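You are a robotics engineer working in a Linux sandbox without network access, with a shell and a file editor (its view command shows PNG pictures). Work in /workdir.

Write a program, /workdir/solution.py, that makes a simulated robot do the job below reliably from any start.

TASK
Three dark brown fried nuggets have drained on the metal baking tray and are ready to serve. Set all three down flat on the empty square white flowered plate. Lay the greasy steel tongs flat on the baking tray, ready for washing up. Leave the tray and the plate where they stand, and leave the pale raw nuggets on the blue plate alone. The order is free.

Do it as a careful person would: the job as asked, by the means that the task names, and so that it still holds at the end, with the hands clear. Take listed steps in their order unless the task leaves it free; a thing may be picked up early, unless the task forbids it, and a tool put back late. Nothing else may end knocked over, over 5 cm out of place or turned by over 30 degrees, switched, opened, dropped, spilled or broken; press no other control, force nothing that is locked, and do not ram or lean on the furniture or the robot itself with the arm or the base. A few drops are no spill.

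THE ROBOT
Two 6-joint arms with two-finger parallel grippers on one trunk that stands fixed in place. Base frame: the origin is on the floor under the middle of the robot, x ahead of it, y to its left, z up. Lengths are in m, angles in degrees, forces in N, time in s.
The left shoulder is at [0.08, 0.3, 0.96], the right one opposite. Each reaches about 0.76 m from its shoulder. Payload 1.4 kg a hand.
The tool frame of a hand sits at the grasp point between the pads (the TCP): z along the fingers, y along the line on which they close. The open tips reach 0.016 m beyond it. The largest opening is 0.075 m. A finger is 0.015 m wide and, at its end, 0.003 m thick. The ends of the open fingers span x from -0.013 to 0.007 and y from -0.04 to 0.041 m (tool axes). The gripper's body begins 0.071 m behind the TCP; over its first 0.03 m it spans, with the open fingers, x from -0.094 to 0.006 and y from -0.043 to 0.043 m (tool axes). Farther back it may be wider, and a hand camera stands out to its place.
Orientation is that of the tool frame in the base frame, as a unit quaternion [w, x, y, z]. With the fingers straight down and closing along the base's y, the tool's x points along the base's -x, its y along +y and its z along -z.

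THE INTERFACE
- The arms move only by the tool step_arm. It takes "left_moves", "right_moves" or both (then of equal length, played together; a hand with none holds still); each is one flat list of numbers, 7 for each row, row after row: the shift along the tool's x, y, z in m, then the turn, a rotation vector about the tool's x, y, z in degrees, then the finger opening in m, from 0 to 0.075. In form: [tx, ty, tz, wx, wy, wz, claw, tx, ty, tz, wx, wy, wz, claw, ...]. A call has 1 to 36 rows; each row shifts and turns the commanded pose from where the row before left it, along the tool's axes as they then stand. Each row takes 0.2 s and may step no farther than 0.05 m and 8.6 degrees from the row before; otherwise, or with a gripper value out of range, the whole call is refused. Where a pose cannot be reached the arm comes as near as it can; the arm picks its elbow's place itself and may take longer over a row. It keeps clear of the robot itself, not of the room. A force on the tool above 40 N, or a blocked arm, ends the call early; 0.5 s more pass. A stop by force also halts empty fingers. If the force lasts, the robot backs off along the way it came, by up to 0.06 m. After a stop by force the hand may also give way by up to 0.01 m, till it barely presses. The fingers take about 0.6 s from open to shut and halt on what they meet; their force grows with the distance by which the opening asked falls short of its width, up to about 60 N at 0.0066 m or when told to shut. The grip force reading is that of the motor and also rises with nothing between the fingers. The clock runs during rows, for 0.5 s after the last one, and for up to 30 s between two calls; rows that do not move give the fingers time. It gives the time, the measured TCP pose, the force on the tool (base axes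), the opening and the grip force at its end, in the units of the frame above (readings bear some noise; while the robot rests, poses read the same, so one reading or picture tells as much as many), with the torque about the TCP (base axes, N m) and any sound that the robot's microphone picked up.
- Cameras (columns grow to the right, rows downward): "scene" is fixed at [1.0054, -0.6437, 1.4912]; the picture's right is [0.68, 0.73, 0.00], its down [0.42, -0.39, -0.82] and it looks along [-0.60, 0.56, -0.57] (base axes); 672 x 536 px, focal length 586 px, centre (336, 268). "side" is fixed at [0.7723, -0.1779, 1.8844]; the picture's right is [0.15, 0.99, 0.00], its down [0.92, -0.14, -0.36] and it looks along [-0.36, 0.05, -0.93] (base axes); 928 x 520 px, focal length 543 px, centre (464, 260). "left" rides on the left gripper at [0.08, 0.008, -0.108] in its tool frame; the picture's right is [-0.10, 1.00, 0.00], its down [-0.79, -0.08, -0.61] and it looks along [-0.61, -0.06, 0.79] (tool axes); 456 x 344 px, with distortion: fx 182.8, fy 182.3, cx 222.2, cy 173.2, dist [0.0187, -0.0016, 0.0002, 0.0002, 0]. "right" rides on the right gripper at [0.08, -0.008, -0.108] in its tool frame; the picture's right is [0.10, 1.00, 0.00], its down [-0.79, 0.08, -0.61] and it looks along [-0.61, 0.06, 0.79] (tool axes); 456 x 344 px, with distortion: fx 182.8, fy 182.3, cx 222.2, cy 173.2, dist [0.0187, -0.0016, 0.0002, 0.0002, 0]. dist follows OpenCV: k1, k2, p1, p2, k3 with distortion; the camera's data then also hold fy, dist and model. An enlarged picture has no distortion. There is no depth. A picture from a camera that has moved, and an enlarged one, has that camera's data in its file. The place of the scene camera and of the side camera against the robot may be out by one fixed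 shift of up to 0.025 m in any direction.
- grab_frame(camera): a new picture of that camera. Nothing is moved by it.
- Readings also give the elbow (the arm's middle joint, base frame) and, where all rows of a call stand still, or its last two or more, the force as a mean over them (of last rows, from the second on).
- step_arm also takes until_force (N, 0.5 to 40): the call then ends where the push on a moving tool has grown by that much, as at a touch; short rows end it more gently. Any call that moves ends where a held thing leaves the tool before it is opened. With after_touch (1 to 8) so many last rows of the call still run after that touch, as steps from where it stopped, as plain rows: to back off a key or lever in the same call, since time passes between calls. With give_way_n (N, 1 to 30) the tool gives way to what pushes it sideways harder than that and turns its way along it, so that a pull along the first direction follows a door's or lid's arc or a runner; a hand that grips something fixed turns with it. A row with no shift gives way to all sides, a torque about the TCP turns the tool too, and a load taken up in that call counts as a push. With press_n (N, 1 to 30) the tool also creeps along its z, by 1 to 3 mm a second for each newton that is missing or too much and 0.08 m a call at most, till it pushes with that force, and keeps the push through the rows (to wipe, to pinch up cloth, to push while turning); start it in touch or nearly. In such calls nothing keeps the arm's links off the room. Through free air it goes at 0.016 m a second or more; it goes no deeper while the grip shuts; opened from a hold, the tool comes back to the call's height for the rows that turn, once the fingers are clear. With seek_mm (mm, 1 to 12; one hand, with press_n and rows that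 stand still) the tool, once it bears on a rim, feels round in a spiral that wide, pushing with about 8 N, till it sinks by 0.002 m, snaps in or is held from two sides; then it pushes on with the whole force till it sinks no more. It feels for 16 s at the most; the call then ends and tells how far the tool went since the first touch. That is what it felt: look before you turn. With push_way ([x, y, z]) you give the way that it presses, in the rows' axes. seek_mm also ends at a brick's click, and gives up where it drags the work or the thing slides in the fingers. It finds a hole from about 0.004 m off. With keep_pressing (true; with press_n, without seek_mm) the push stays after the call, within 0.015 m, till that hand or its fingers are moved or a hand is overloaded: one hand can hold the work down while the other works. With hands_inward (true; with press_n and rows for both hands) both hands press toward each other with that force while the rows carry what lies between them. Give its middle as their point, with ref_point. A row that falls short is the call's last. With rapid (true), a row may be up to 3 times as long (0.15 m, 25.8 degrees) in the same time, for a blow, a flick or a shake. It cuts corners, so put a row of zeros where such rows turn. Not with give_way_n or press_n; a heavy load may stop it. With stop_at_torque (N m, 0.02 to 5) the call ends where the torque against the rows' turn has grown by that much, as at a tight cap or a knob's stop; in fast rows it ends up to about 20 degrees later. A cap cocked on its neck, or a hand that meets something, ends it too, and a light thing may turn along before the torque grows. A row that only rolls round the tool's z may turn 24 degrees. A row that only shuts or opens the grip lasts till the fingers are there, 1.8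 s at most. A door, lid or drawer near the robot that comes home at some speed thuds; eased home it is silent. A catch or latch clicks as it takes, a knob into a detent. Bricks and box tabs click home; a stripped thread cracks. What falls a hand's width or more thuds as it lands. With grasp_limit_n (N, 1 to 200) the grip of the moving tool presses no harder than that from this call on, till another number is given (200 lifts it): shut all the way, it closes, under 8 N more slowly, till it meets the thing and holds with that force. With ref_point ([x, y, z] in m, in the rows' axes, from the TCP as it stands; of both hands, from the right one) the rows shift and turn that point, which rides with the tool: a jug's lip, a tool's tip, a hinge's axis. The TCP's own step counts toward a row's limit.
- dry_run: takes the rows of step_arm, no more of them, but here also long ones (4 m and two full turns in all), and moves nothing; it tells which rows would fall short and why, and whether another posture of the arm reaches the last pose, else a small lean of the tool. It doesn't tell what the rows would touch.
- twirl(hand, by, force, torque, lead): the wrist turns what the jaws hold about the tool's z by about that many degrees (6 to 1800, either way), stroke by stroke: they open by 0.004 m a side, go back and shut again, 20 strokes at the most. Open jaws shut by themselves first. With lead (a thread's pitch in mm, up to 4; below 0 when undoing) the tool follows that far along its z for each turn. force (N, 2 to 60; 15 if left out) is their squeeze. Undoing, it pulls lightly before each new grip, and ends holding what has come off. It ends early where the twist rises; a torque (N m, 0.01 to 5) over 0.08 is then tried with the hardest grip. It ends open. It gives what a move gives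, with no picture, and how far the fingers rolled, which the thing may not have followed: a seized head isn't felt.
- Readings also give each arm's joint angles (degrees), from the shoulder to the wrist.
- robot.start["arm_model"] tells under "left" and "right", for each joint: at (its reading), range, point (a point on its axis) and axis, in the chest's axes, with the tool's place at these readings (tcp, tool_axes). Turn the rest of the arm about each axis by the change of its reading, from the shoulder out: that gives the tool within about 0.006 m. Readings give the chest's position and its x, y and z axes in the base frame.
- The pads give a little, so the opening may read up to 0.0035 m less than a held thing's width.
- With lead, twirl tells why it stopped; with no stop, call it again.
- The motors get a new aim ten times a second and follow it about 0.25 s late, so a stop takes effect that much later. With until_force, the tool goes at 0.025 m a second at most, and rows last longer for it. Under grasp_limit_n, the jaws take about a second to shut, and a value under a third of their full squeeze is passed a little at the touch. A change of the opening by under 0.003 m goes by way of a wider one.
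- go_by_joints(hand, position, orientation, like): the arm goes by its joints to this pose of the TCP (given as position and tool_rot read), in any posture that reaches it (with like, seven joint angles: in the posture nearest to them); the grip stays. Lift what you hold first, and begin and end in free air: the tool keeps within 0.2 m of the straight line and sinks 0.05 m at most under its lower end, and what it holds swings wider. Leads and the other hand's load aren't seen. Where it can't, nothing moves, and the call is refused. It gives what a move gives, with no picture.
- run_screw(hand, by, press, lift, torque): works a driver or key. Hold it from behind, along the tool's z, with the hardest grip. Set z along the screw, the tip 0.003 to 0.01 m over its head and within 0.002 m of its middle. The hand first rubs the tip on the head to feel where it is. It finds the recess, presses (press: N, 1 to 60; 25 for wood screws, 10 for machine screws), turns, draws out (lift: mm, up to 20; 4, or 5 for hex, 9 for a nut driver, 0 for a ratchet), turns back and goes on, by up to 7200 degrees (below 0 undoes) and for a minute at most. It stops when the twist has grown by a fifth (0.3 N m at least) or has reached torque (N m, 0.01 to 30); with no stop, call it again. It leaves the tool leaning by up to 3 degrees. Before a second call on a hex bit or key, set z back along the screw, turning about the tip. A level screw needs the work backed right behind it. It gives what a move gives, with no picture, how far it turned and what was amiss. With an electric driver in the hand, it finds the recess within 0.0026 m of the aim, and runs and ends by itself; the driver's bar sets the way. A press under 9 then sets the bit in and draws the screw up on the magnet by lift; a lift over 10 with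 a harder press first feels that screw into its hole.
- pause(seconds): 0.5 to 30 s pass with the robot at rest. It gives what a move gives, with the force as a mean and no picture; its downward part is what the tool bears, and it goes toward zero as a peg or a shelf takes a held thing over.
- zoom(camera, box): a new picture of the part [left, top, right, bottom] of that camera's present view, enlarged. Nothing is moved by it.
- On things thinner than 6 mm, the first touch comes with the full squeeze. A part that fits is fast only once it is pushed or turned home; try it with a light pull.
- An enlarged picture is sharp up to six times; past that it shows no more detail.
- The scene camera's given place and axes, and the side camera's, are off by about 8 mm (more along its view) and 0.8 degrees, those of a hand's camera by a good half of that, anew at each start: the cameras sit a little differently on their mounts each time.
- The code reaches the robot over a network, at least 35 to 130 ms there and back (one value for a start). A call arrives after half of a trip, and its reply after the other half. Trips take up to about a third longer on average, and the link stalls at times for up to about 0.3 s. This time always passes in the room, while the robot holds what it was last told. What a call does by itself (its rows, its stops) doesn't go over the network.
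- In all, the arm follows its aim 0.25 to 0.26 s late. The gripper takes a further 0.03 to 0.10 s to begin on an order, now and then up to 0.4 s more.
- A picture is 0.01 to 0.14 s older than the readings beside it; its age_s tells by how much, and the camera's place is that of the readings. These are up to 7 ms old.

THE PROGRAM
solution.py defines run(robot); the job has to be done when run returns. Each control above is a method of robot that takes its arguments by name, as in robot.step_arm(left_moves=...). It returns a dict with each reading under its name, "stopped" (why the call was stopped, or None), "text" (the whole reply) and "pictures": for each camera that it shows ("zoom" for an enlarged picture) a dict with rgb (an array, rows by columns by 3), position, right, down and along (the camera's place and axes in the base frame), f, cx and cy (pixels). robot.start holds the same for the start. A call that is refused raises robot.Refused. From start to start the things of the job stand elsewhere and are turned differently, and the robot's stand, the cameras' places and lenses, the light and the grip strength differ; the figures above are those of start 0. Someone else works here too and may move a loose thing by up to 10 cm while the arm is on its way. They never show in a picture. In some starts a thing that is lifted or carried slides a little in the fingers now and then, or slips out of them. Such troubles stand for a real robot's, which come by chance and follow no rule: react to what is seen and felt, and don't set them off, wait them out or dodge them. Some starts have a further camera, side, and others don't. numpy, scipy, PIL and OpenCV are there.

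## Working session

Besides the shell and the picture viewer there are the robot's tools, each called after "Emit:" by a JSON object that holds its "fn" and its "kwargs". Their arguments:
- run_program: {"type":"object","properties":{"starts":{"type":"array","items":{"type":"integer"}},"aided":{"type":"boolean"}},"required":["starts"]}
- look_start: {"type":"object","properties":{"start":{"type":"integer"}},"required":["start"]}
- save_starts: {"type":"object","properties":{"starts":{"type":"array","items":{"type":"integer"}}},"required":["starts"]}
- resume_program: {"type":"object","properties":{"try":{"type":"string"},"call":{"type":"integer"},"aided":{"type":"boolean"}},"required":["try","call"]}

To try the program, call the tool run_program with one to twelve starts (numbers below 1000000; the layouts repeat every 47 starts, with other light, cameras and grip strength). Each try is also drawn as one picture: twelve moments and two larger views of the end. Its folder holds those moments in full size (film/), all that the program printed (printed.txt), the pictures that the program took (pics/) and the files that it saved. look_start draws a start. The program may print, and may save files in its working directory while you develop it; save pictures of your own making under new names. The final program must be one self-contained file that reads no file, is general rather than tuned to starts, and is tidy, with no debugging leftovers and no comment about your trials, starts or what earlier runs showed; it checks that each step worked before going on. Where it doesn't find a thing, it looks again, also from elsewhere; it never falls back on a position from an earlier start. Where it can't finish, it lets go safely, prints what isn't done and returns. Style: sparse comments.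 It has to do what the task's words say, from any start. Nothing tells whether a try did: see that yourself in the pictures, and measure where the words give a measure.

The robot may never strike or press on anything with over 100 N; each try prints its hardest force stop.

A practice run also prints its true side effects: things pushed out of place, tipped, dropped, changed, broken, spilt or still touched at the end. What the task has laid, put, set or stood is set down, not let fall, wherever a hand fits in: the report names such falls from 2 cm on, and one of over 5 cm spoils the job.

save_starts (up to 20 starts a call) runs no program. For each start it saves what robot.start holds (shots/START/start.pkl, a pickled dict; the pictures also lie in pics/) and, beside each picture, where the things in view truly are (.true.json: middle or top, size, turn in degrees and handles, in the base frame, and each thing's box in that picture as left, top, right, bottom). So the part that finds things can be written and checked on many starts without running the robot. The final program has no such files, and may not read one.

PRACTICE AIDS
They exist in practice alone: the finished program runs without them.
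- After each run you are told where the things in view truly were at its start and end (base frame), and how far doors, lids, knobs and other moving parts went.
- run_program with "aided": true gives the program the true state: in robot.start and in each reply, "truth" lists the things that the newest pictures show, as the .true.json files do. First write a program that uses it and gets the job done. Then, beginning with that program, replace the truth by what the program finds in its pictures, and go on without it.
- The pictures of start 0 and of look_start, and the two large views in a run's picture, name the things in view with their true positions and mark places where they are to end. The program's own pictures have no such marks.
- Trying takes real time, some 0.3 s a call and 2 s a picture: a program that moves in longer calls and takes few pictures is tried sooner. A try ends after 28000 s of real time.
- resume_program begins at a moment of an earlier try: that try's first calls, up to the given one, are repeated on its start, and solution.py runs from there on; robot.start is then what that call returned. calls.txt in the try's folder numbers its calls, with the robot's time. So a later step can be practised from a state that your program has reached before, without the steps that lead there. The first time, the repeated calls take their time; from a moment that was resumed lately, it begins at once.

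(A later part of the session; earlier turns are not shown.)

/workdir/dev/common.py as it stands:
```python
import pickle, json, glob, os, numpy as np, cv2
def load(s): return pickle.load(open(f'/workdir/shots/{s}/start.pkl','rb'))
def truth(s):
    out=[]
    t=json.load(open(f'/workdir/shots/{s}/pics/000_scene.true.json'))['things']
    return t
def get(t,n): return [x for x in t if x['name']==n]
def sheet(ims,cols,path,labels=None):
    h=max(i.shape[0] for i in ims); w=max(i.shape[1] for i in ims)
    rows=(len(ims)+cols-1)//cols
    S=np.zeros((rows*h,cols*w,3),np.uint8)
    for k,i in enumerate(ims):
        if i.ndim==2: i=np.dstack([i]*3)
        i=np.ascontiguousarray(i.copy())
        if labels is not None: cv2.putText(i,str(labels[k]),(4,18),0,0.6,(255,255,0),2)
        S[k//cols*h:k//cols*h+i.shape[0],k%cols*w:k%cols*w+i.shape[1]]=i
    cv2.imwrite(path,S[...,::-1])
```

View /workdir/view/scene0.png

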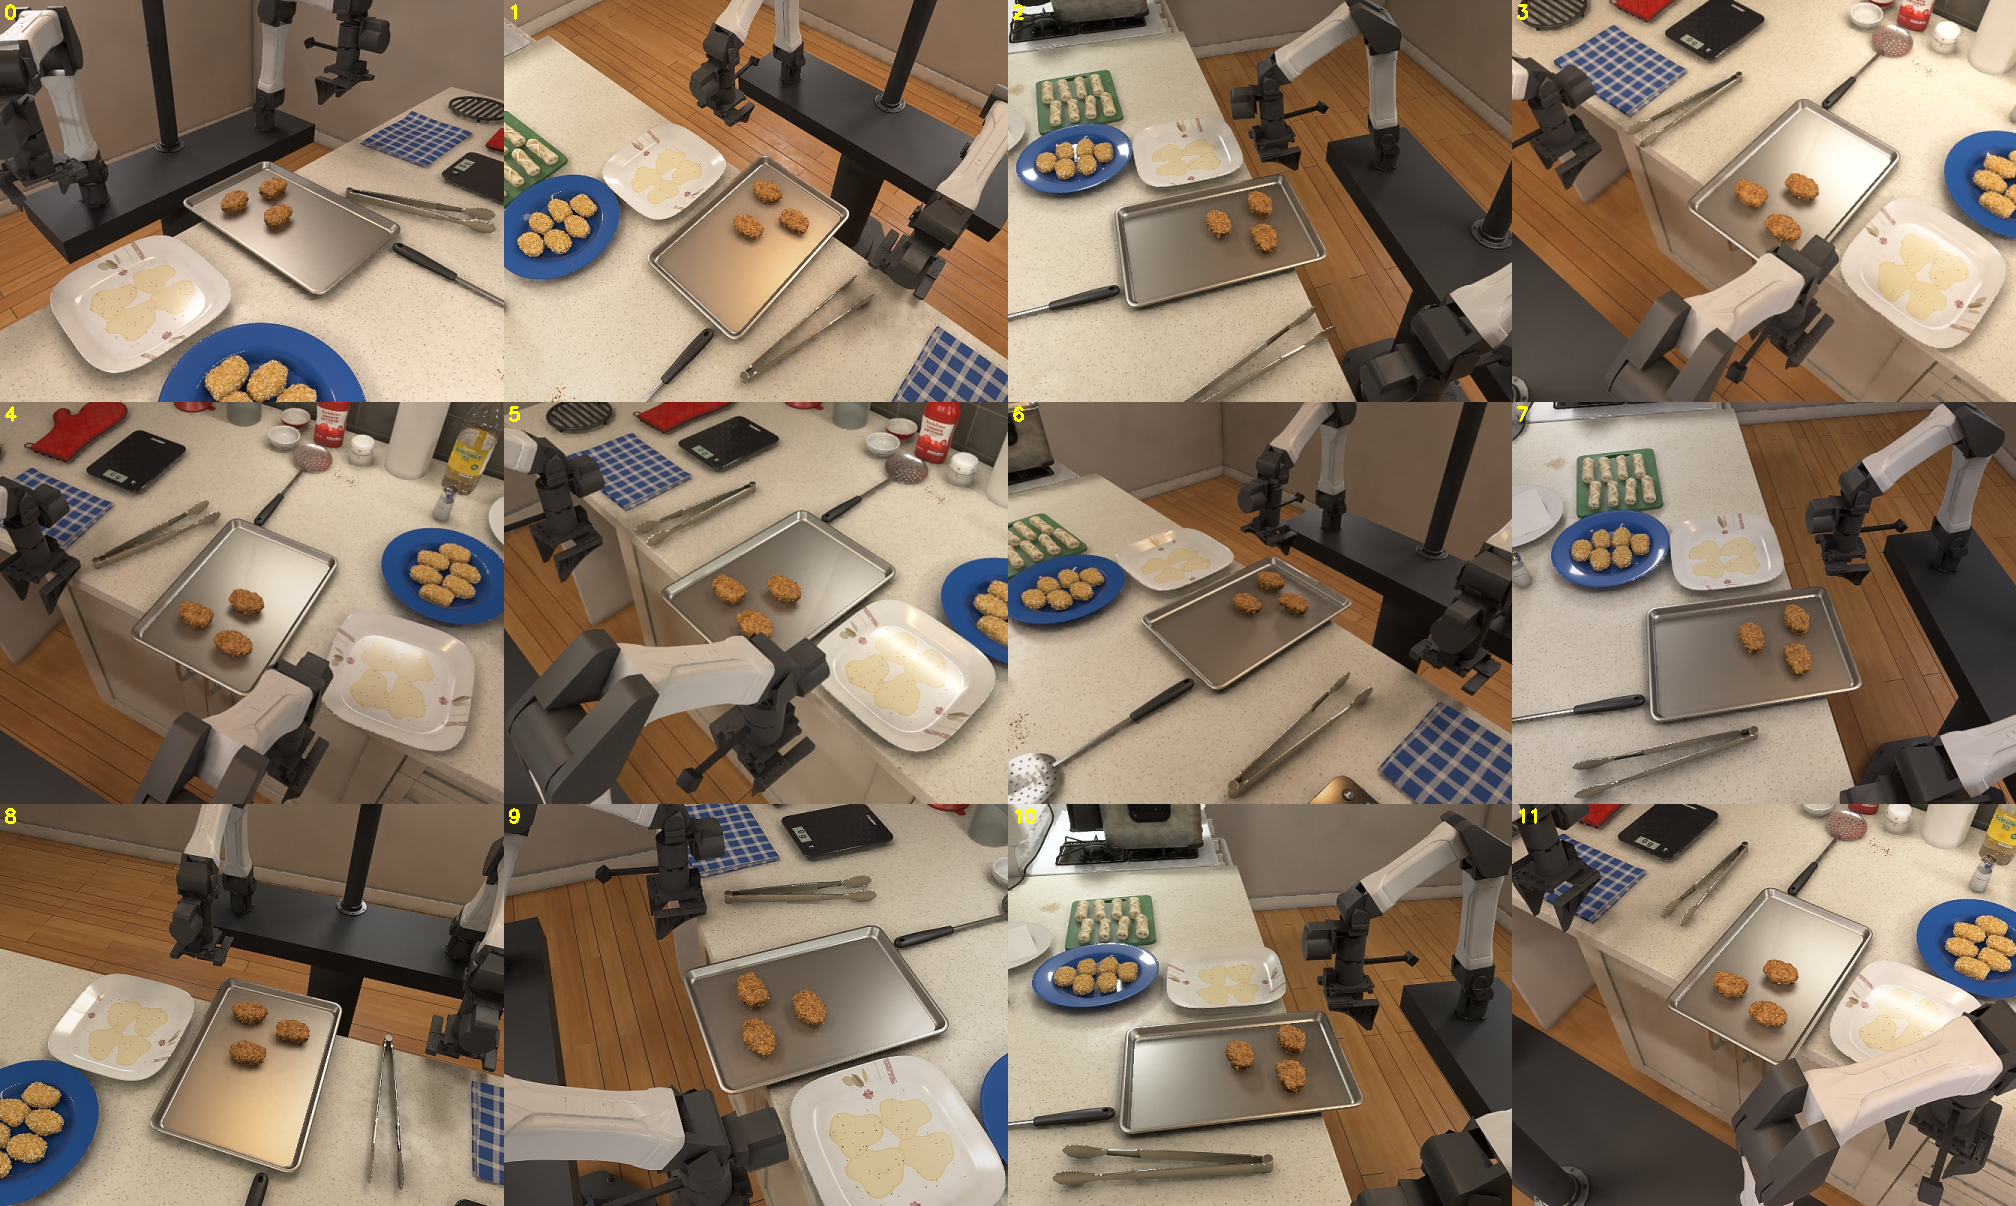

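View /workdir/view/side0.png

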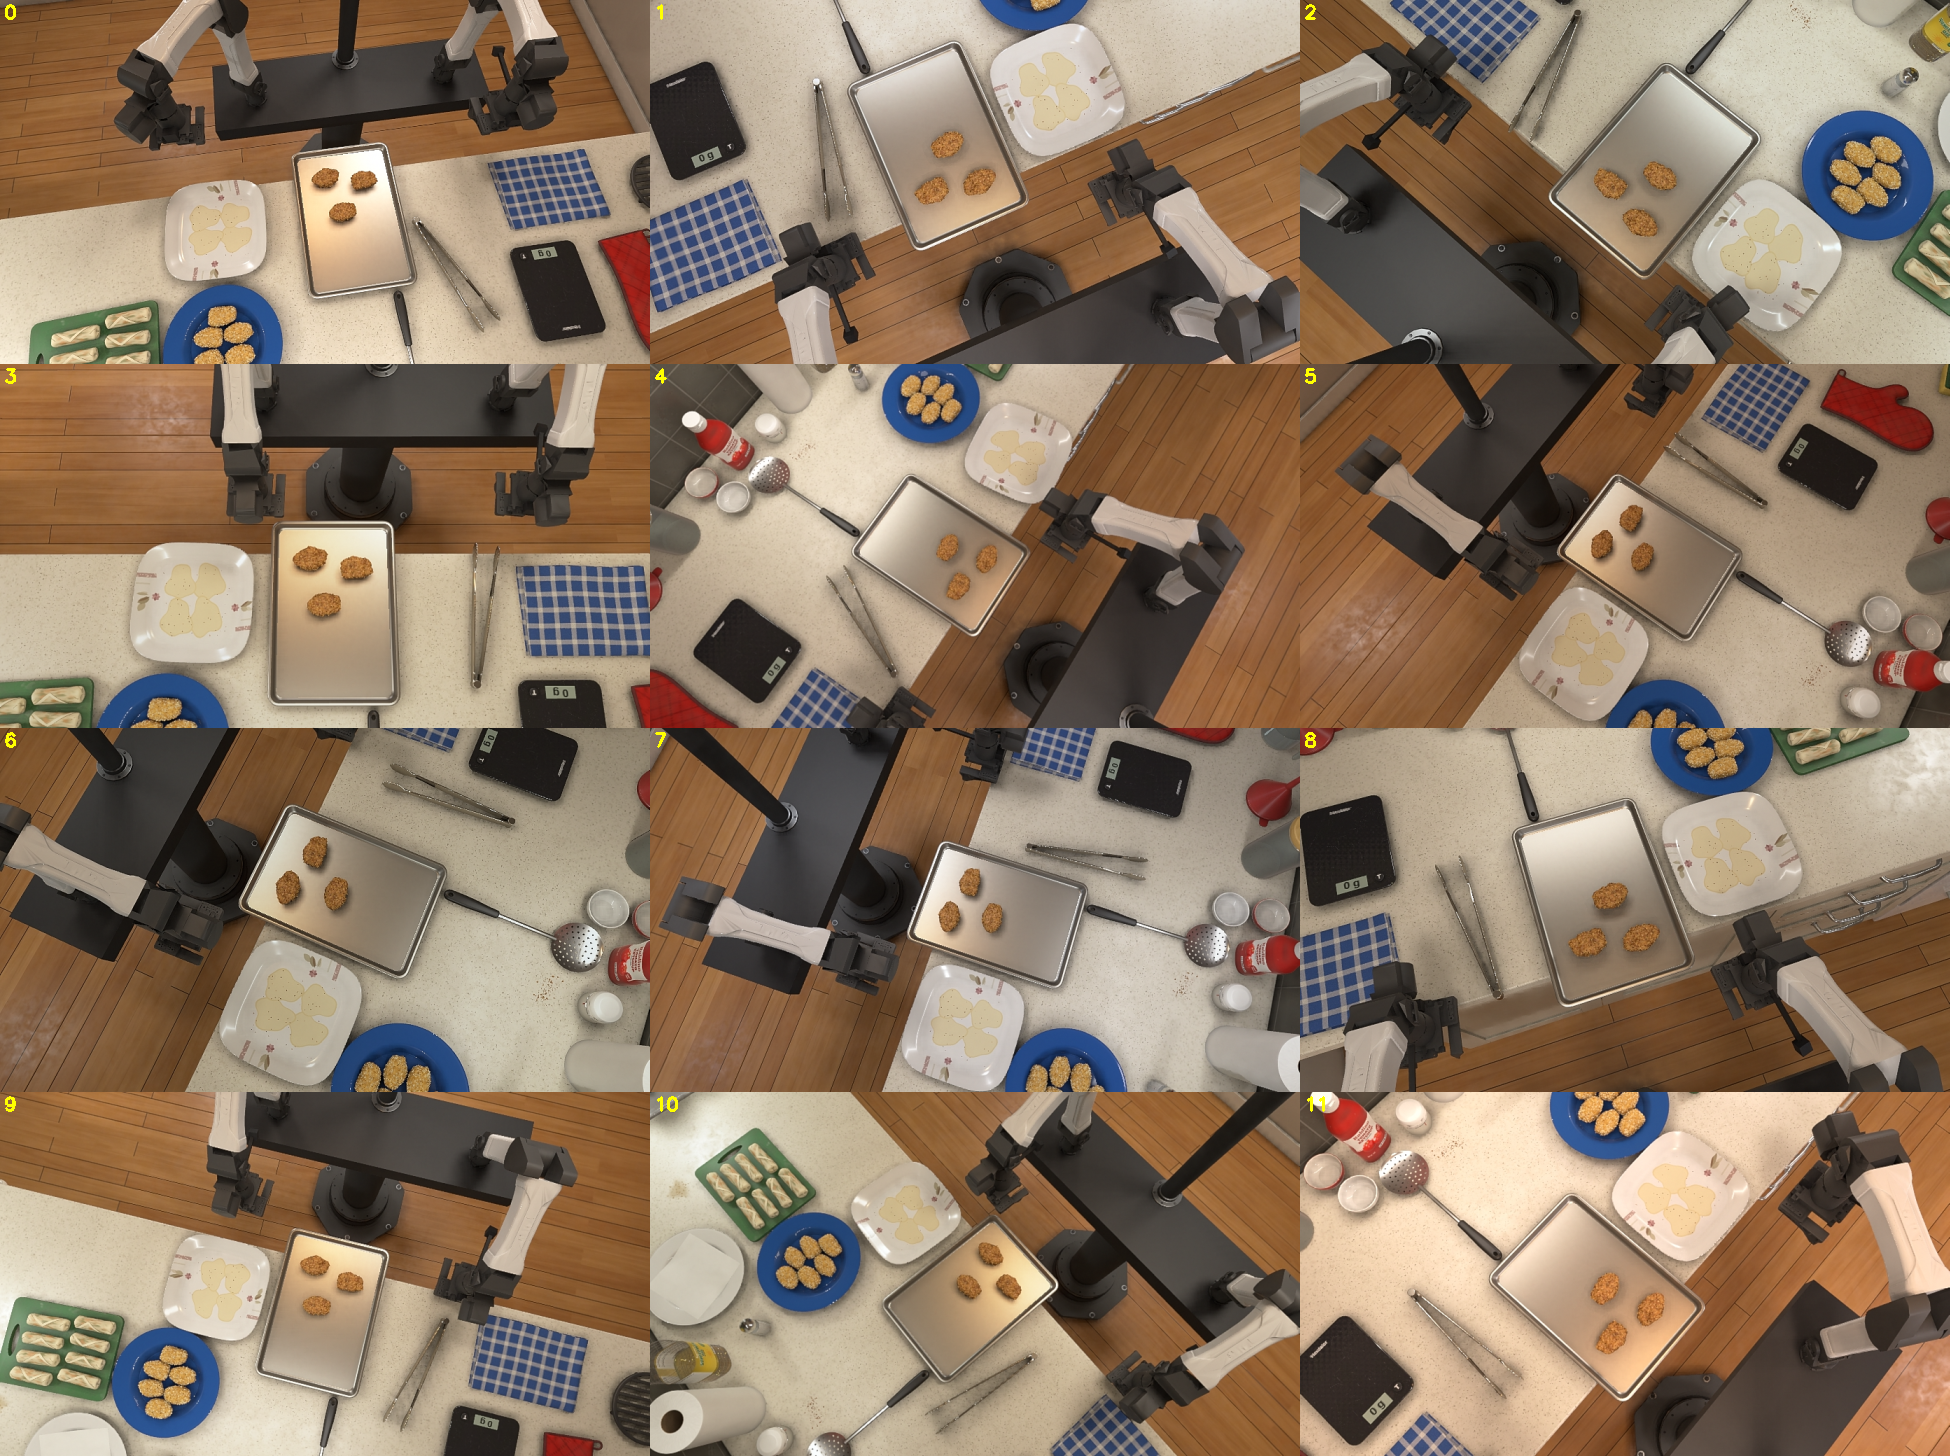

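```bash
cd /workdir/dev; python3 -c "
from common import *
for s in range(0,47):
    d=load(s);t=truth(s)
    tr=np.array(get(t,'baking tray')[0]['centre'])
    to=get(t,'tongs')[0]
    y=np.radians(to['yaw']);R=np.array([[np.cos(y),np.sin(y)],[-np.sin(y),np.cos(y)]])
    print(s,d['chest position'][2],[(np.round(np.array(n['centre'])-tr,3)[:2].tolist(),n['yaw']) for n in get(t,'fried chicken nugget')],np.round(R@(np.array(to['handles'][0])-to['centre'])[:2],3),to['foot_top_z'],to['tilt']) if s<16 or s%5==0 else 0
print(set(tuple(x['name'] for x in truth(s)) for s in range(60)))
ims=[]
for s in [0,1,2,3,8,9]:
  for c in ['scene','side']:
    t=json.load(open(f'../shots/{s}/pics/000_{c}.true.json'))['things']
    b=get(t,'tongs')[0]['box'];im=load(s)['pictures'][c]['rgb']
    cx,cy=(b[0]+b[2])/2,(b[1]+b[3])/2
    ims.append(cv2.warpAffine(im,np.array([[2,0,240-2*cx],[0,2,240-2*cy]],float),(480,480),flags=cv2.INTER_CUBIC))
sheet(ims,4,'../view/tongs.png')
"

```

```text
0 0.9602 [([-0.11, -0.05], -90.0), ([-0.09, 0.05], -90.0), ([-0.01, -0.02], -90.0)] [-0.038 -0.01 ] [0.91, 0.945] 1
1 0.9599 [([-0.11, -0.05], -90.0), ([-0.09, 0.05], -90.0), ([-0.01, -0.02], -90.0)] [-0.038 -0.011] [0.91, 0.945] 1
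2 0.9601 [([-0.11, -0.05], -90.0), ([-0.09, 0.05], -90.0), ([-0.01, -0.02], -90.0)] [-0.037 -0.009] [0.91, 0.945] 1
3 0.9599 [([-0.11, -0.05], -90.0), ([-0.09, 0.05], -90.0), ([-0.01, -0.02], -90.0)] [-0.038 -0.01 ] [0.91, 0.945] 1
4 0.96 [([-0.11, -0.05], -90.0), ([-0.09, 0.05], -90.0), ([-0.01, -0.02], -90.0)] [-0.038 -0.01 ] [0.91, 0.945] 1
5 0.96 [([-0.11, -0.05], -90.0), ([-0.09, 0.05], -90.0), ([-0.01, -0.02], -90.0)] [-0.038 -0.01 ] [0.91, 0.945] 1
6 0.9601 [([-0.11, -0.05], -90.0), ([-0.09, 0.05], -90.0), ([-0.01, -0.02], -90.0)] [-0.037 -0.009] [0.91, 0.945] 1
7 0.9598 [([-0.11, -0.05], -90.0), ([-0.09, 0.05], -90.0), ([-0.01, -0.02], -90.0)] [-0.038 -0.011] [0.91, 0.945] 1
8 0.96 [([-0.11, -0.05], -90.0), ([-0.09, 0.05], -90.0), ([-0.01, -0.02], -90.0)] [-0.038 -0.011] [0.91, 0.945] 1
9 0.9599 [([-0.11, -0.05], -90.0), ([-0.09, 0.05], -90.0), ([-0.01, -0.02], -90.0)] [-0.038 -0.01 ] [0.91, 0.945] 1
10 0.9601 [([-0.11, -0.05], -90.0), ([-0.09, 0.05], -90.0), ([-0.01, -0.02], -90.0)] [-0.038 -0.01 ] [0.91, 0.945] 1
11 0.96 [([-0.11, -0.05], -90.0), ([-0.09, 0.05], -90.0), ([-0.01, -0.02], -90.0)] [-0.037 -0.01 ] [0.91, 0.945] 1
12 0.9601 [([-0.11, -0.05], -90.0), ([-0.09, 0.05], -90.0), ([-0.01, -0.02], -90.0)] [-0.037 -0.01 ] [0.91, 0.945] 1
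13 0.96 [([-0.11, -0.05], -90.0), ([-0.09, 0.05], -90.0), ([-0.01, -0.02], -90.0)] [-0.038 -0.01 ] [0.91, 0.945] 1
14 0.96 [([-0.11, -0.05], -90.0), ([-0.09, 0.05], -90.0), ([-0.01, -0.02], -90.0)] [-0.038 -0.01 ] [0.91, 0.945] 1
15 0.96 [([-0.11, -0.05], -90.0), ([-0.09, 0.05], -90.0), ([-0.01, -0.02], -90.0)] [-0.037 -0.01 ] [0.91, 0.945] 1
20 0.9599 [([-0.11, -0.05], -90.0), ([-0.09, 0.05], -90.0), ([-0.01, -0.02], -90.0)] [-0.038 -0.01 ] [0.91, 0.945] 1
25 0.9598 [([-0.11, -0.05], -90.0), ([-0.09, 0.05], -90.0), ([-0.01, -0.02], -90.0)] [-0.038 -0.01 ] [0.91, 0.945] 1
30 0.9601 [([-0.11, -0.05], -90.0), ([-0.09, 0.05], -90.0), ([-0.01, -0.02], -90.0)] [-0.038 -0.01 ] [0.91, 0.945] 1
35 0.9601 [([-0.11, -0.05], -90.0), ([-0.09, 0.05], -90.0), ([-0.01, -0.02], -90.0)] [-0.038 -0.01 ] [0.91, 0.945] 1
40 0.96 [([-0.11, -0.05], -90.0), ([-0.09, 0.05], -90.0), ([-0.01, -0.02], -90.0)] [-0.037 -0.011] [0.91, 0.945] 1
45 0.96 [([-0.11, -0.05], -90.0), ([-0.09, 0.05], -90.0), ([-0.01, -0.02], -90.0)] [-0.037 -0.01 ] [0.91, 0.945] 1
{('fried chicken nugget', 'nugget plate', 'fried chicken nugget', 'fried chicken nugget', 'tongs', 'baking sheet', 'square flowered plate', 'tea towel', 'kitchen scale tare button', 'baking tray', 'left cupboard door', 'right cupboard door'), ('fried chicken nugget', 'nugget plate', 'fried chicken nugget', 'fried chicken nugget', 'tongs', 'baking sheet', 'tea towel', 'square flowered plate', 'baking tray', 'right cupboard door', 'kitchen scale tare button', 'left cupboard door'), ('fried chicken nugget', 'nugget plate', 'fried chicken nugget', 'fried chicken nugget', 'tongs', 'baking sheet', 'square flowered plate', 'tea towel', 'baking tray', 'right cupboard door'), ('fried chicken nugget', 'nugget plate', 'fried chicken nugget', 'fried chicken nugget',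 'tongs', 'baking sheet', 'tea towel', 'square flowered plate', 'baking tray', 'kitchen scale tare button', 'left cupboard door', 'right cupboard door'), ('fried chicken nugget', 'nugget plate', 'fried chicken nugget', 'fried chicken nugget', 'tongs', 'baking sheet', 'tea towel', 'square flowered plate', 'baking tray', 'kitchen scale tare button', 'left cupboard door'), ('fried chicken nugget', 'nugget plate', 'fried chicken nugget', 'fried chicken nugget', 'tongs', 'baking sheet', 'tea towel', 'square flowered plate', 'kitchen scale tare button', 'baking tray'), ('fried chicken nugget', 'nugget plate', 'fried chicken nugget', 'fried chicken nugget', 'tongs', 'baking sheet', 'square flowered plate', 'tea towel', 'baking tray', 'left cupboard door', 'kitchen scale tare button'), ('fried chicken nugget', 'nugget plate', 'fried chicken nugget', 'fried chicken nugget', 'tongs', 'baking sheet', 'square flowered plate', 'tea towel', 'kitchen scale tare button', 'baking tray'), ('fried chicken nugget', 'nugget plate', 'fried chicken nugget', 'fried chicken nugget', 'tongs', 'baking sheet', 'square flowered plate', 'tea towel', 'baking tray', 'right cupboard door', 'left cupboard door'), ('fried chicken nugget', 'nugget plate', 'fried chicken nugget', 'fried chicken nugget', 'tongs', 'baking sheet', 'tea towel', 'square flowered plate', 'baking tray', 'left cupboard door', 'right cupboard door'), ('fried chicken nugget', 'nugget plate', 'fried chicken nugget', 'fried chicken nugget', 'tongs', 'baking sheet', 'tea towel', 'square flowered plate', 'baking tray', 'right cupboard door', 'left cupboard door'), ('fried chicken nugget', 'nugget plate', 'fried chicken nugget', 'fried chicken nugget', 'tongs', 'baking sheet', 'tea towel', 'baking tray', 'square flowered plate', 'kitchen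 scale tare button', 'right cupboard door', 'trivet', 'left cupboard door'), ('fried chicken nugget', 'nugget plate', 'fried chicken nugget', 'fried chicken nugget', 'tongs', 'baking sheet', 'square flowered plate', 'baking tray', 'left cupboard door'), ('fried chicken nugget', 'nugget plate', 'fried chicken nugget', 'fried chicken nugget', 'tongs', 'baking sheet', 'square flowered plate', 'baking tray', 'tea towel', 'left cupboard door'), ('fried chicken nugget', 'nugget plate', 'fried chicken nugget', 'fried chicken nugget', 'tongs', 'baking sheet', 'tea towel', 'square flowered plate', 'kitchen scale tare button', 'baking tray', 'left cupboard door', 'right cupboard door')}
```

View /workdir/view/tongs.png

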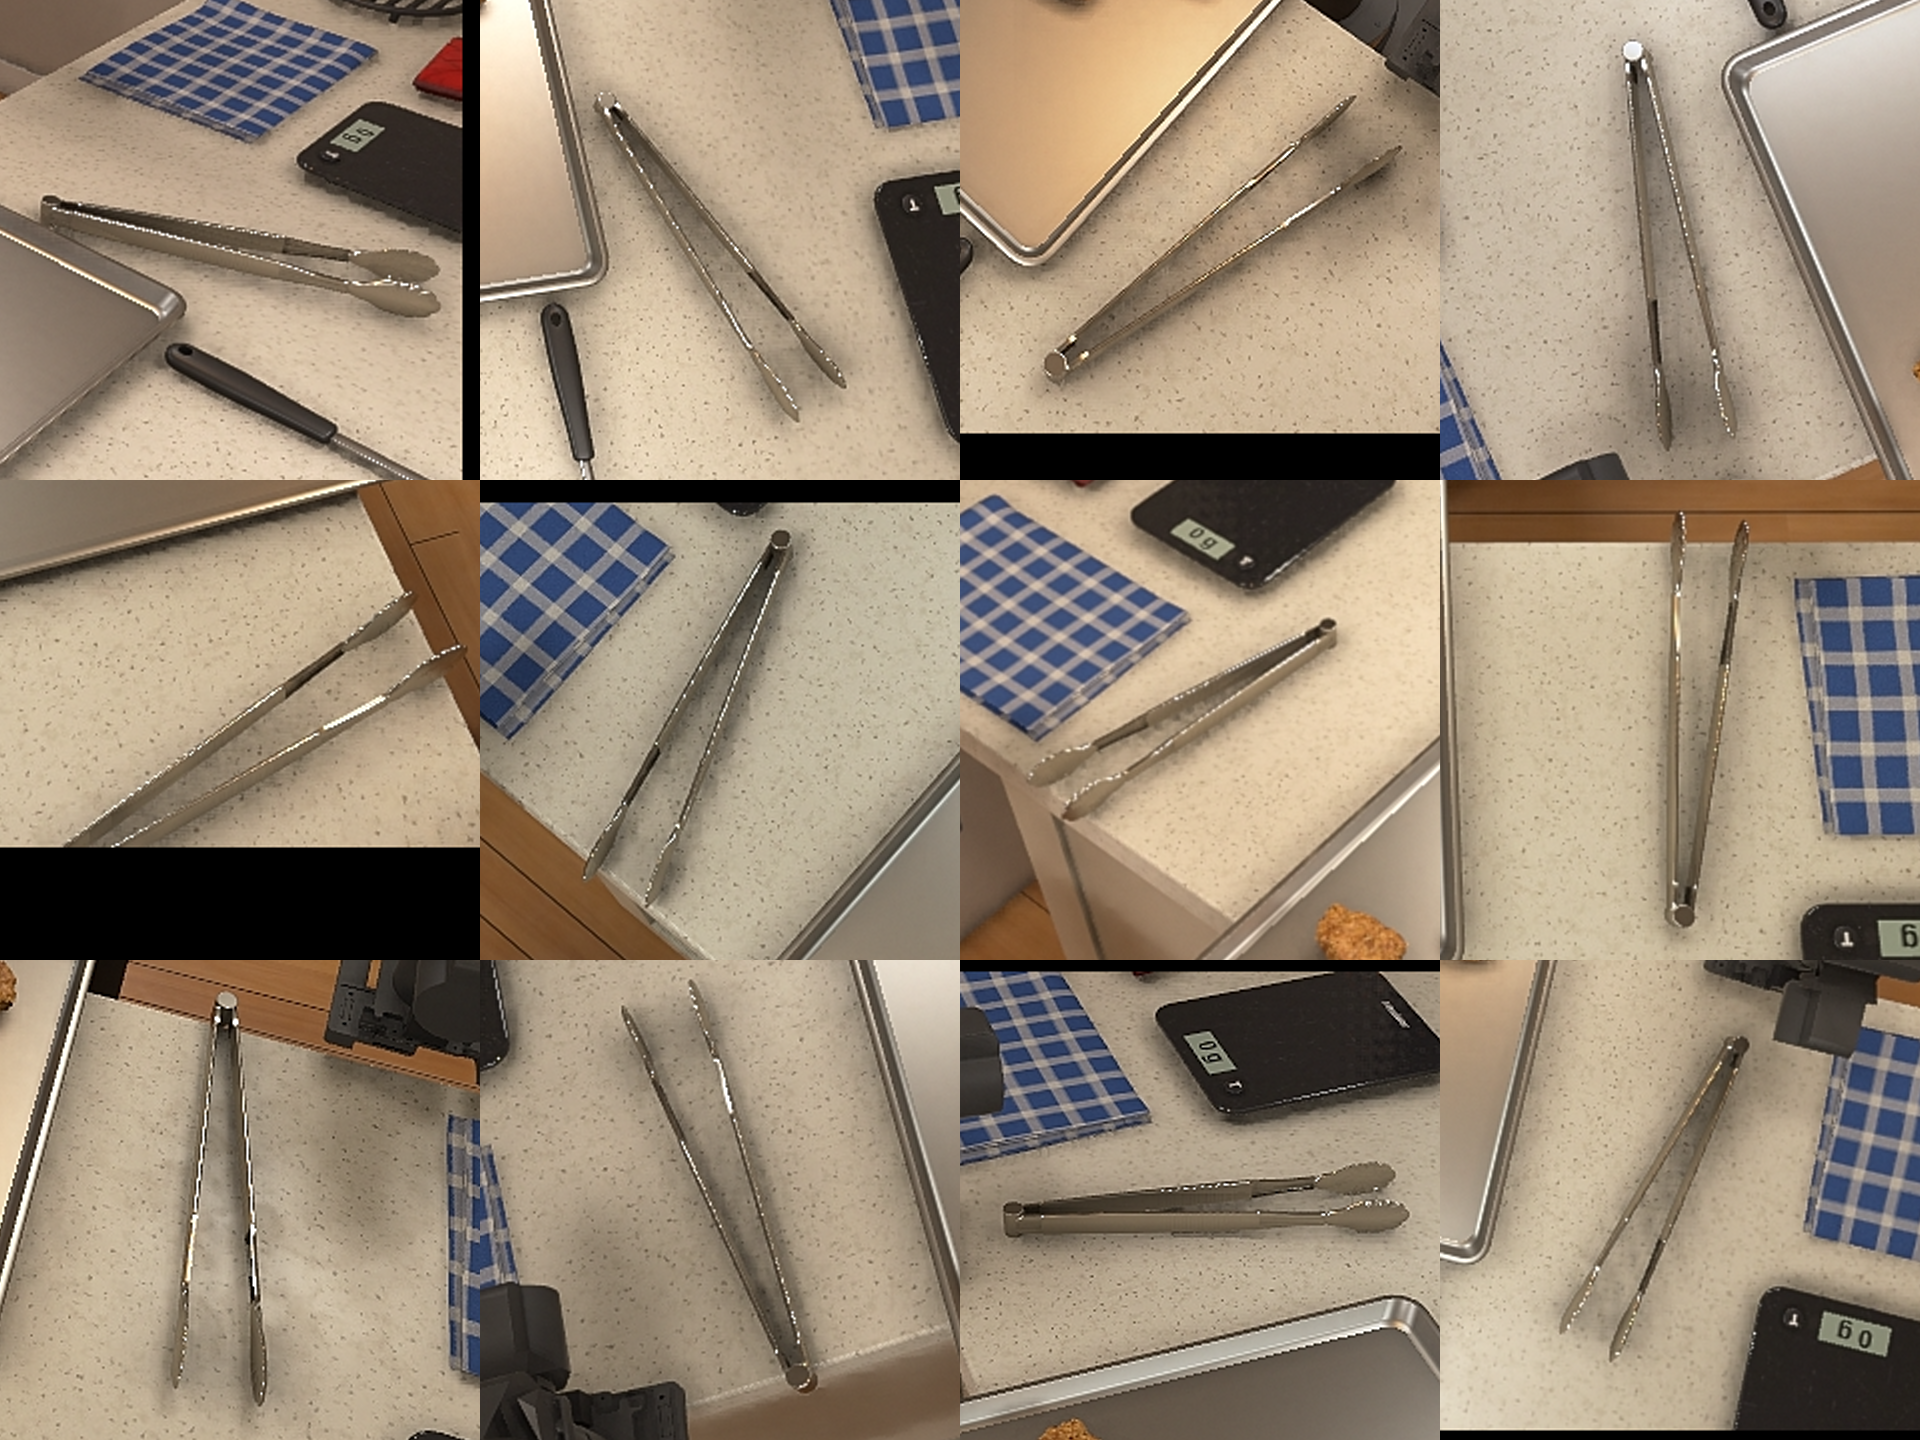

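```bash
cd /workdir/dev; python3 -c "
from common import *
from scipy.spatial.transform import Rotation as Ro
np.set_printoptions(precision=4,suppress=True,linewidth=150)
for s in [0,1,2,16]:
  d=load(s)
  for h in ['left','right']:
    m=d['arm_model'][h]
    idx=[0,1,3,4,5,6]
    q=np.array(m['at']);P=np.array(m['point']);A=np.array(m['axis'])
    q0=np.array([0,0,0,90,90,90,0.])
    R=np.eye(3);t=np.zeros(3);Ps=[];As=[]
    for j in idx:
        a=A[j]/np.linalg.norm(A[j])
        Ps.append(R@P[j]+t);As.append(R@a)
        r=Ro.from_rotvec(a*np.radians(q0[j]-q[j])).as_matrix()
        t=t+R@(P[j]-r@P[j]);R=R@r
    print(s,h,q);print(np.hstack([Ps,As]));print(R@m['tcp']+t,(R@np.array(m['tool_axes']).T).round(3).tolist())
" | head -70

```

```text
0 left [ 0.28  4.87  0.   87.47 87.67 89.65 -0.26]
[[ 0.06    0.3    -0.0409  0.      0.     -1.    ]
 [ 0.08    0.3     0.      0.0001  1.      0.    ]
 [ 0.08    0.3     0.264   0.0001  1.     -0.    ]
 [ 0.325   0.2999  0.324   0.0001  1.     -0.    ]
 [ 0.3645  0.3     0.25    1.     -0.0001 -0.    ]
 [ 0.325   0.2999  0.2147 -0.     -0.      1.    ]]
[0.281  0.3    0.0837] [[-1.0, 0.0, 0.0], [0.0, 1.0, 0.0], [0.0, 0.0, -1.0]]
0 right [-36.19   1.35   0.    90.76  87.65  89.73 -35.9 ]
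[[ 0.06   -0.3    -0.0409  0.      0.      1.    ]
 [ 0.08   -0.3     0.      0.0001  1.      0.    ]
 [ 0.08   -0.3     0.264   0.0001  1.      0.    ]
 [ 0.3251 -0.3     0.324   0.0001  1.     -0.    ]
 [ 0.3645 -0.3     0.25   -1.      0.0001 -0.    ]
 [ 0.325  -0.3     0.2147 -0.      0.0001 -1.    ]]
[ 0.281  -0.3     0.0837] [[-1.0, 0.0, -0.0], [0.0, 1.0, 0.0], [0.0, 0.0, -1.0]]
1 left [-0.37 26.77  0.   93.2  59.74 90.3  -0.27]
[[ 0.06    0.3    -0.0409  0.      0.     -1.    ]
 [ 0.08    0.3     0.      0.0001  1.      0.    ]
 [ 0.08    0.3     0.264   0.0001  1.     -0.    ]
 [ 0.325   0.2999  0.324   0.0001  1.      0.    ]
 [ 0.3645  0.3     0.25    1.     -0.0001 -0.0002]
 [ 0.3249  0.3     0.2147  0.0001  0.0001  1.    ]]
[0.281  0.2999 0.0837] [[-1.0, 0.0, -0.0], [0.0, 1.0, -0.0], [0.0, -0.0, -1.0]]
1 right [ -0.23   7.88   0.   118.39  53.46  90.41  -0.15]
[[ 0.06   -0.3    -0.0409  0.      0.      1.    ]
 [ 0.08   -0.3     0.     -0.      1.      0.    ]
 [ 0.08   -0.3     0.264  -0.      1.      0.    ]
 [ 0.325  -0.2999  0.324  -0.      1.      0.    ]
 [ 0.3645 -0.3     0.25   -1.     -0.      0.    ]
 [ 0.325  -0.3     0.2147 -0.0001 -0.     -1.    ]]
[ 0.281  -0.3     0.0837] [[-1.0, -0.0, -0.0], [-0.0, 1.0, -0.0], [0.0, -0.0, -1.0]]
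2 left [ -0.23   7.79   0.   118.27  53.6   89.53  -0.31]
[[ 0.06    0.3    -0.0409  0.      0.     -1.    ]
 [ 0.08    0.3     0.      0.      1.      0.    ]
 [ 0.08    0.3     0.264   0.      1.     -0.    ]
 [ 0.3249  0.2999  0.324   0.      1.      0.    ]
 [ 0.3645  0.3     0.25    1.     -0.      0.0001]
 [ 0.325   0.3     0.2147 -0.0001  0.      1.    ]]
[0.281  0.3    0.0837] [[-1.0, -0.0, 0.0], [-0.0, 1.0, -0.0], [-0.0, -0.0, -1.0]]
2 right [-15.38   7.1    0.   118.97  53.2   89.82 -16.05]
[[ 0.06   -0.3    -0.0409  0.      0.      1.    ]
 [ 0.08   -0.3     0.     -0.      1.      0.    ]
 [ 0.08   -0.2999  0.264  -0.      1.     -0.    ]
 [ 0.3251 -0.2999  0.324  -0.      1.     -0.    ]
 [ 0.3645 -0.3     0.25   -1.      0.      0.    ]
 [ 0.325  -0.3     0.2147 -0.      0.     -1.    ]]
[ 0.281  -0.3     0.0837] [[-1.0, 0.0, -0.0], [0.0, 1.0, 0.0], [0.0, -0.0, -1.0]]
16 left [10.92  4.37  0.   87.74 87.86 89.23 10.86]
[[ 0.06    0.3    -0.0409  0.      0.     -1.    ]
 [ 0.08    0.3     0.     -0.      1.      0.    ]
 [ 0.08    0.3     0.264  -0.      1.      0.    ]
 [ 0.3249  0.3     0.324  -0.      1.      0.    ]
 [ 0.3645  0.3     0.25    1.      0.      0.0001]
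 [ 0.325   0.3     0.2147 -0.     -0.      1.    ]]
[0.281  0.3    0.0837] [[-1.0, -0.0, 0.0], [-0.0, 1.0, 0.0], [-0.0, 0.0, -1.0]]
16 right [-36.51   1.42   0.    90.66  87.56  90.27 -36.5 ]
[[ 0.06   -0.3    -0.0409  0.      0.      1.    ]
 [ 0.08   -0.3     0.     -0.0001  1.      0.    ]
 [ 0.08   -0.3     0.264  -0.0001  1.     -0.    ]
 [ 0.325  -0.2999  0.324  -0.0001  1.     -0.    ]
 [ 0.3645 -0.3     0.25   -1.     -0.0001 -0.    ]
 [ 0.325  -0.3     0.2147  0.      0.0001 -1.    ]]
[ 0.281  -0.3     0.0837] [[-1.0, 0.0, 0.0], [0.0, 1.0, 0.0], [-0.0, 0.0, -1.0]]
```

```bash
cd /workdir/dev; cat > kin.py <<'EOF'
import numpy as np
from scipy.spatial.transform import Rotation as Ro
def ik(hand,p,R):
    s=1 if hand=='left' else -1
    W=p-0.044*R[:,0]-0.1663*R[:,2]
    d=W-np.array([0.06,0.3*s,0.96])
    az=np.arctan2(d[1],d[0]); er=np.array([np.cos(az),np.sin(az),0]); et=np.array([-er[1],er[0],0])
    z=R[:,2]
    th=np.arctan2(z@er,-z[2]); lat=np.arcsin(np.clip(z@et,-1,1))
    r=np.hypot(d[0],d[1])-0.02-0.074*np.sin(th); h=d[2]+0.074*np.cos(th)
    L=np.hypot(r,h); L1=0.264;L2=0.2522
    c=np.clip((L1*L1+L2*L2-L*L)/(2*L1*L2),-1,1); inner=np.arccos(c)
    q2=np.arctan2(r,h)-np.arccos(np.clip((L1*L1+L*L-L2*L2)/(2*L1*L),-1,1))
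    q4=np.pi-inner+np.radians(13.76)
    q5=np.pi-q2-q4-th
    x0=-(np.cos(th)*er+np.array([0,0,np.sin(th)]))
    y0=np.cross(z,x0)
    roll=np.arctan2(R[:,0]@y0,R[:,0]@x0)
    return L,np.degrees([az,q2,q4,q5,lat,roll])
def pose(yaw,pitch,roll):
    # yaw: heading of the tool's -x; pitch: fingers lean that way; roll: about the heading
    return Ro.from_euler('ZXY',[yaw,roll,-pitch],degrees=True).as_matrix()@np.diag([-1.,1,-1])
def ok(hand,p,R,Lmax=0.508):
    L,q=ik(hand,p,R)
    return L<Lmax and abs(q[3])<86 and abs(q[5])<115 and abs(q[4])<80
EOF
python3 -c "
from common import *
from kin import *
np.set_printoptions(precision=3,suppress=True,linewidth=150)
for s in [0,1]:
  d=load(s)
  for h in ['left','right']:
    w=d[h+'_tool_rot'];R=Ro.from_quat(w[1:]+w[:1]).as_matrix()
    print(ik(h,np.array(d[h+'_position']),R),d[h+'_joint angles'])
def best(hand,p,yaw0):
    out=[]
    for flip in [0,180]:
      for dy in range(-40,41,10):
        for pitch in range(-60,41,5):
          for roll in range(-25,26,5):
            c=(dy/25)**2+(pitch/35)**2+(roll/12)**2
            out.append((c,flip,dy,pitch,roll))
    out.sort()
    for c,flip,dy,pitch,roll in out:
        if ok(hand,p,pose(yaw0+flip+dy,pitch,roll)): return round(c,1),yaw0+flip+dy,pitch,roll
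seen=set()
for s in range(47):
    t=truth(s);tr=tuple(get(t,'baking tray')[0]['centre'][:2])
    if tr in seen: continue
    seen.add(tr);print(s,tr,get(t,'square flowered plate')[0]['centre'])
    for n in get(t,'fried chicken nugget'):
        p=np.array(n['centre']);p[2]=0.937
        print('   ',p,'R',best('right',p,-90),'L',best('left',p,-90))
"

```

```text
(np.float64(0.4131144928057744), array([-0.268,  4.85 , 87.465, 87.685, -0.344,  0.19 ])) [0.3, 4.9, 0.0, 87.5, 87.7, 89.6, -0.3]
(np.float64(0.40434820908788965), array([-36.228,   1.385,  90.653,  87.751,   0.295, -35.884])) [-36.2, 1.4, 0.0, 90.8, 87.6, 89.7, -35.9]
(np.float64(0.39681202972850743), array([ 0.344, 26.705, 93.307, 59.642,  0.342,  0.23 ])) [-0.4, 26.8, 0.0, 93.2, 59.7, 90.3, -0.3]
(np.float64(0.31537807906469933), array([ -0.255,   7.822, 118.481,  53.352,  -0.343,  -0.142])) [-0.2, 7.9, 0.0, 118.4, 53.5, 90.4, -0.2]
0 (0.5, -0.08) [0.488, -0.424, 0.929]
    [ 0.39  -0.13   0.937] R (0.0, -90, 0, 0) L (0.7, -90, 25, 5)
    [ 0.41  -0.03   0.937] R (0.0, 90, 5, 0) L (0.2, -90, 15, 0)
    [ 0.49  -0.1    0.937] R (0.0, -90, 0, 0) L (1.3, 80, -35, -5)
1 (0.6, 0.02) [0.605, -0.26, 0.929]
    [ 0.49  -0.03   0.937] R (0.2, -90, -15, 0) L (0.5, 80, -15, -5)
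    [0.51  0.07  0.937] R (1.3, -80, -35, 5) L (0.1, 90, -10, 0)
    [0.59  0.    0.937] R (2.3, -90, -30, 15) L (2.3, 90, -30, -15)
2 (0.55, -0.13) [0.555, -0.41, 0.929]
    [ 0.44  -0.18   0.937] R (0.0, -90, 0, 0) L (2.2, -80, 40, 10)
    [ 0.46  -0.08   0.937] R (0.0, -90, 0, 0) L (0.9, 80, -30, 0)
    [ 0.54  -0.15   0.937] R (0.2, -90, 0, 5) L (5.5, 80, -35, -25)
3 (0.6, -0.13) [0.583, -0.426, 0.929]
    [ 0.49  -0.18   0.937] R (0.0, -90, 0, 0) L (5.6, -90, 40, 25)
    [ 0.51  -0.08   0.937] R (0.1, -90, -10, 0) L (1.6, 80, -30, -10)
    [ 0.59  -0.15   0.937] R (0.7, -100, -20, 5) L None
4 (0.6, -0.08) [0.578, -0.417, 0.929]
    [ 0.49  -0.13   0.937] R (0.0, -90, 0, 0) L (2.1, -70, 40, 5)
    [ 0.51  -0.03   0.937] R (0.2, -90, -15, 0) L (0.8, 80, -25, -5)
    [ 0.59  -0.1    0.937] R (0.8, -100, -25, 5) L None
9 (0.6, -0.03) [0.605, -0.31, 0.929]
    [ 0.49  -0.08   0.937] R (0.0, -90, 0, 0) L (1.1, 80, -30, -5)
    [0.51  0.02  0.937] R (0.8, -80, -25, 5) L (0.2, 90, -15, 0)
    [ 0.59  -0.05   0.937] R (1.7, -90, -35, 10) L (3.5, 90, -30, -20)
12 (0.6, 0.12) [0.605, -0.16, 0.929]
    [0.49  0.07  0.937] R (0.8, -80, -25, 5) L (0.0, 90, -5, 0)
    [0.51  0.17  0.937] R None L (0.0, 90, 0, 0)
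    [0.59  0.1   0.937] R None L (0.8, 100, -25, -5)
32 (0.65, -0.13) [0.628, -0.419, 0.929]
    [ 0.54  -0.18   0.937] R (0.2, -90, 0, 5) L None
    [ 0.56  -0.08   0.937] R (0.5, -90, -20, 5) L (4.2, -80, 40, 20)
    [ 0.64  -0.15   0.937] R (2.7, -100, -35, 15) L None
39 (0.65, 0.07) [0.655, -0.21, 0.929]
    [0.54  0.02  0.937] R (1.6, -80, -30, 10) L (0.5, 90, -20, -5)
    [0.56  0.12  0.937] R (5.8, -80, -40, 25) L (0.4, 90, -15, -5)
    [0.64  0.05  0.937] R None L (3.7, 100, -30, -20)
40 (0.6, -0.18) [0.605, -0.46, 0.929]
    [ 0.49  -0.23   0.937] R (0.0, -90, 0, 0) L None
    [ 0.51  -0.13   0.937] R (0.0, -90, -5, 0) L (3.0, -80, 40, 15)
    [ 0.59  -0.2    0.937] R (0.7, -100, -20, 5) L None
```

```bash
cd /workdir; cat > dev/lib0.py <<'EOF'
import numpy as np, cv2, pickle
from scipy.spatial.transform import Rotation as Ro
np.set_printoptions(precision=4,suppress=True,linewidth=170)
def pose(yaw,pitch,roll):
    return Ro.from_euler('ZXY',[yaw,roll,-pitch],degrees=True).as_matrix()@np.diag([-1.,1,-1])
def rd(r,h):
    w=r[h+'_tool_rot']; return np.array(r[h+'_position']),Ro.from_quat(list(w[1:])+[w[0]]).as_matrix()
class Arm:
    def __init__(s,robot,h):
        s.robot=robot;s.h=h;s.p,s.R=rd(robot.start,h);s.claw=0.075;s.r=robot.start
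    def rows(s,p,R,claw,step=0.04,turn=8):
        rv=Ro.from_matrix(s.R.T@R).as_rotvec()
        n=int(max(1,np.ceil(np.linalg.norm(p-s.p)/step),np.ceil(np.degrees(np.linalg.norm(rv))/turn)))
        out=[];dp=(p-s.p)/n;dR=Ro.from_rotvec(rv/n).as_matrix()
        for i in range(n):
            out+=list(s.R.T@dp)+list(np.degrees(rv/n))+[claw]
            s.p=s.p+dp;s.R=s.R@dR
        return [float(x) for x in out]
    def go(s,p=None,R=None,claw=None,step=0.04,wait=0,tag='',**kw):
        p=s.p if p is None else np.array(p,float);R=s.R if R is None else R
        if claw is not None:s.claw=claw
        m=s.rows(p,R,s.claw,step)+[0,0,0,0,0,0,s.claw]*wait
        s.r=r=s.robot.step_arm(**{s.h+'_moves':m},**kw)
        q,Q=rd(r,s.h)
        print(tag,'t',r['time_s'],'cmd',s.p,'err mm',((q-s.p)*1000).round(1),'deg',np.degrees(Ro.from_matrix(Q@s.R.T).as_rotvec()).round(1),'F',r[s.h+'_force'],'w',r[s.h+'_grip_width'],r[s.h+'_grip_force'],r['stopped'],list(r['pictures']))
        return r
def project(c,P):
    d=np.asarray(P)-c['position'];z=d@c['along']
    return np.stack([c['cx']+c['f']*(d@c['right'])/z,c['cy']+c.get('fy',c['f'])*(d@c['down'])/z],-1)
EOF
cat dev/lib0.py > solution.py; cat >> solution.py <<'EOF'
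def run(robot):
    a=Arm(robot,'right')
    r=a.go([0.3,-0.42,1.1],pose(0,0,0));print(r['text']);print(list(r.keys()))
    r=a.go([0.42,-0.25,1.05],pose(0,0,0))
    a.go();a.go()
    def z():
        c=robot.start['pictures']['scene'];u=project(c,a.p-0.07*a.R[:,2])
        r=robot.zoom(camera='scene',box=[int(u[0]-110),int(u[1]-100),int(u[0]+110),int(u[1]+100)])
        print({k:(v.shape if k=='rgb' else v) for k,v in r['pictures']['zoom'].items()},r['time_s'])
    z()
    a.go(R=pose(45,0,0));z()
    a.go(R=pose(90,0,0));z()
    a.go(R=pose(-45,0,0));z()
    a.go(R=pose(-45,0,0),claw=0.0,wait=4);z()
    a.go([0.48,-0.1,1.03],pose(0,0,0),claw=0.075)
    r=robot.grab_frame(camera='right');print(r['time_s'],r['text'])
    r=robot.zoom(camera='right',box=[0,0,456,344]);print({k:(v.shape if k=='rgb' else v) for k,v in r['pictures']['zoom'].items()},r['time_s'])
    r=robot.zoom(camera='right',box=[130,80,330,230]);print({k:(v.shape if k=='rgb' else v) for k,v in r['pictures']['zoom'].items()},r['time_s'])
    r=robot.dry_run(right_moves=[-0.3,0,0,0,0,0,0.075]);print(r)
    for i in range(6): a.go(a.p+[0,0,-0.005])
    for i in range(6): a.go(a.p+[0,0,0.005])
    for i in range(4): a.go(a.p+[0,0.003,0])
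    for i in range(4): a.go(a.p+[0,-0.003,0])
    for i in range(4): a.go(a.p+[-0.003,0,0])
EOF
```

```text
(no output)
```

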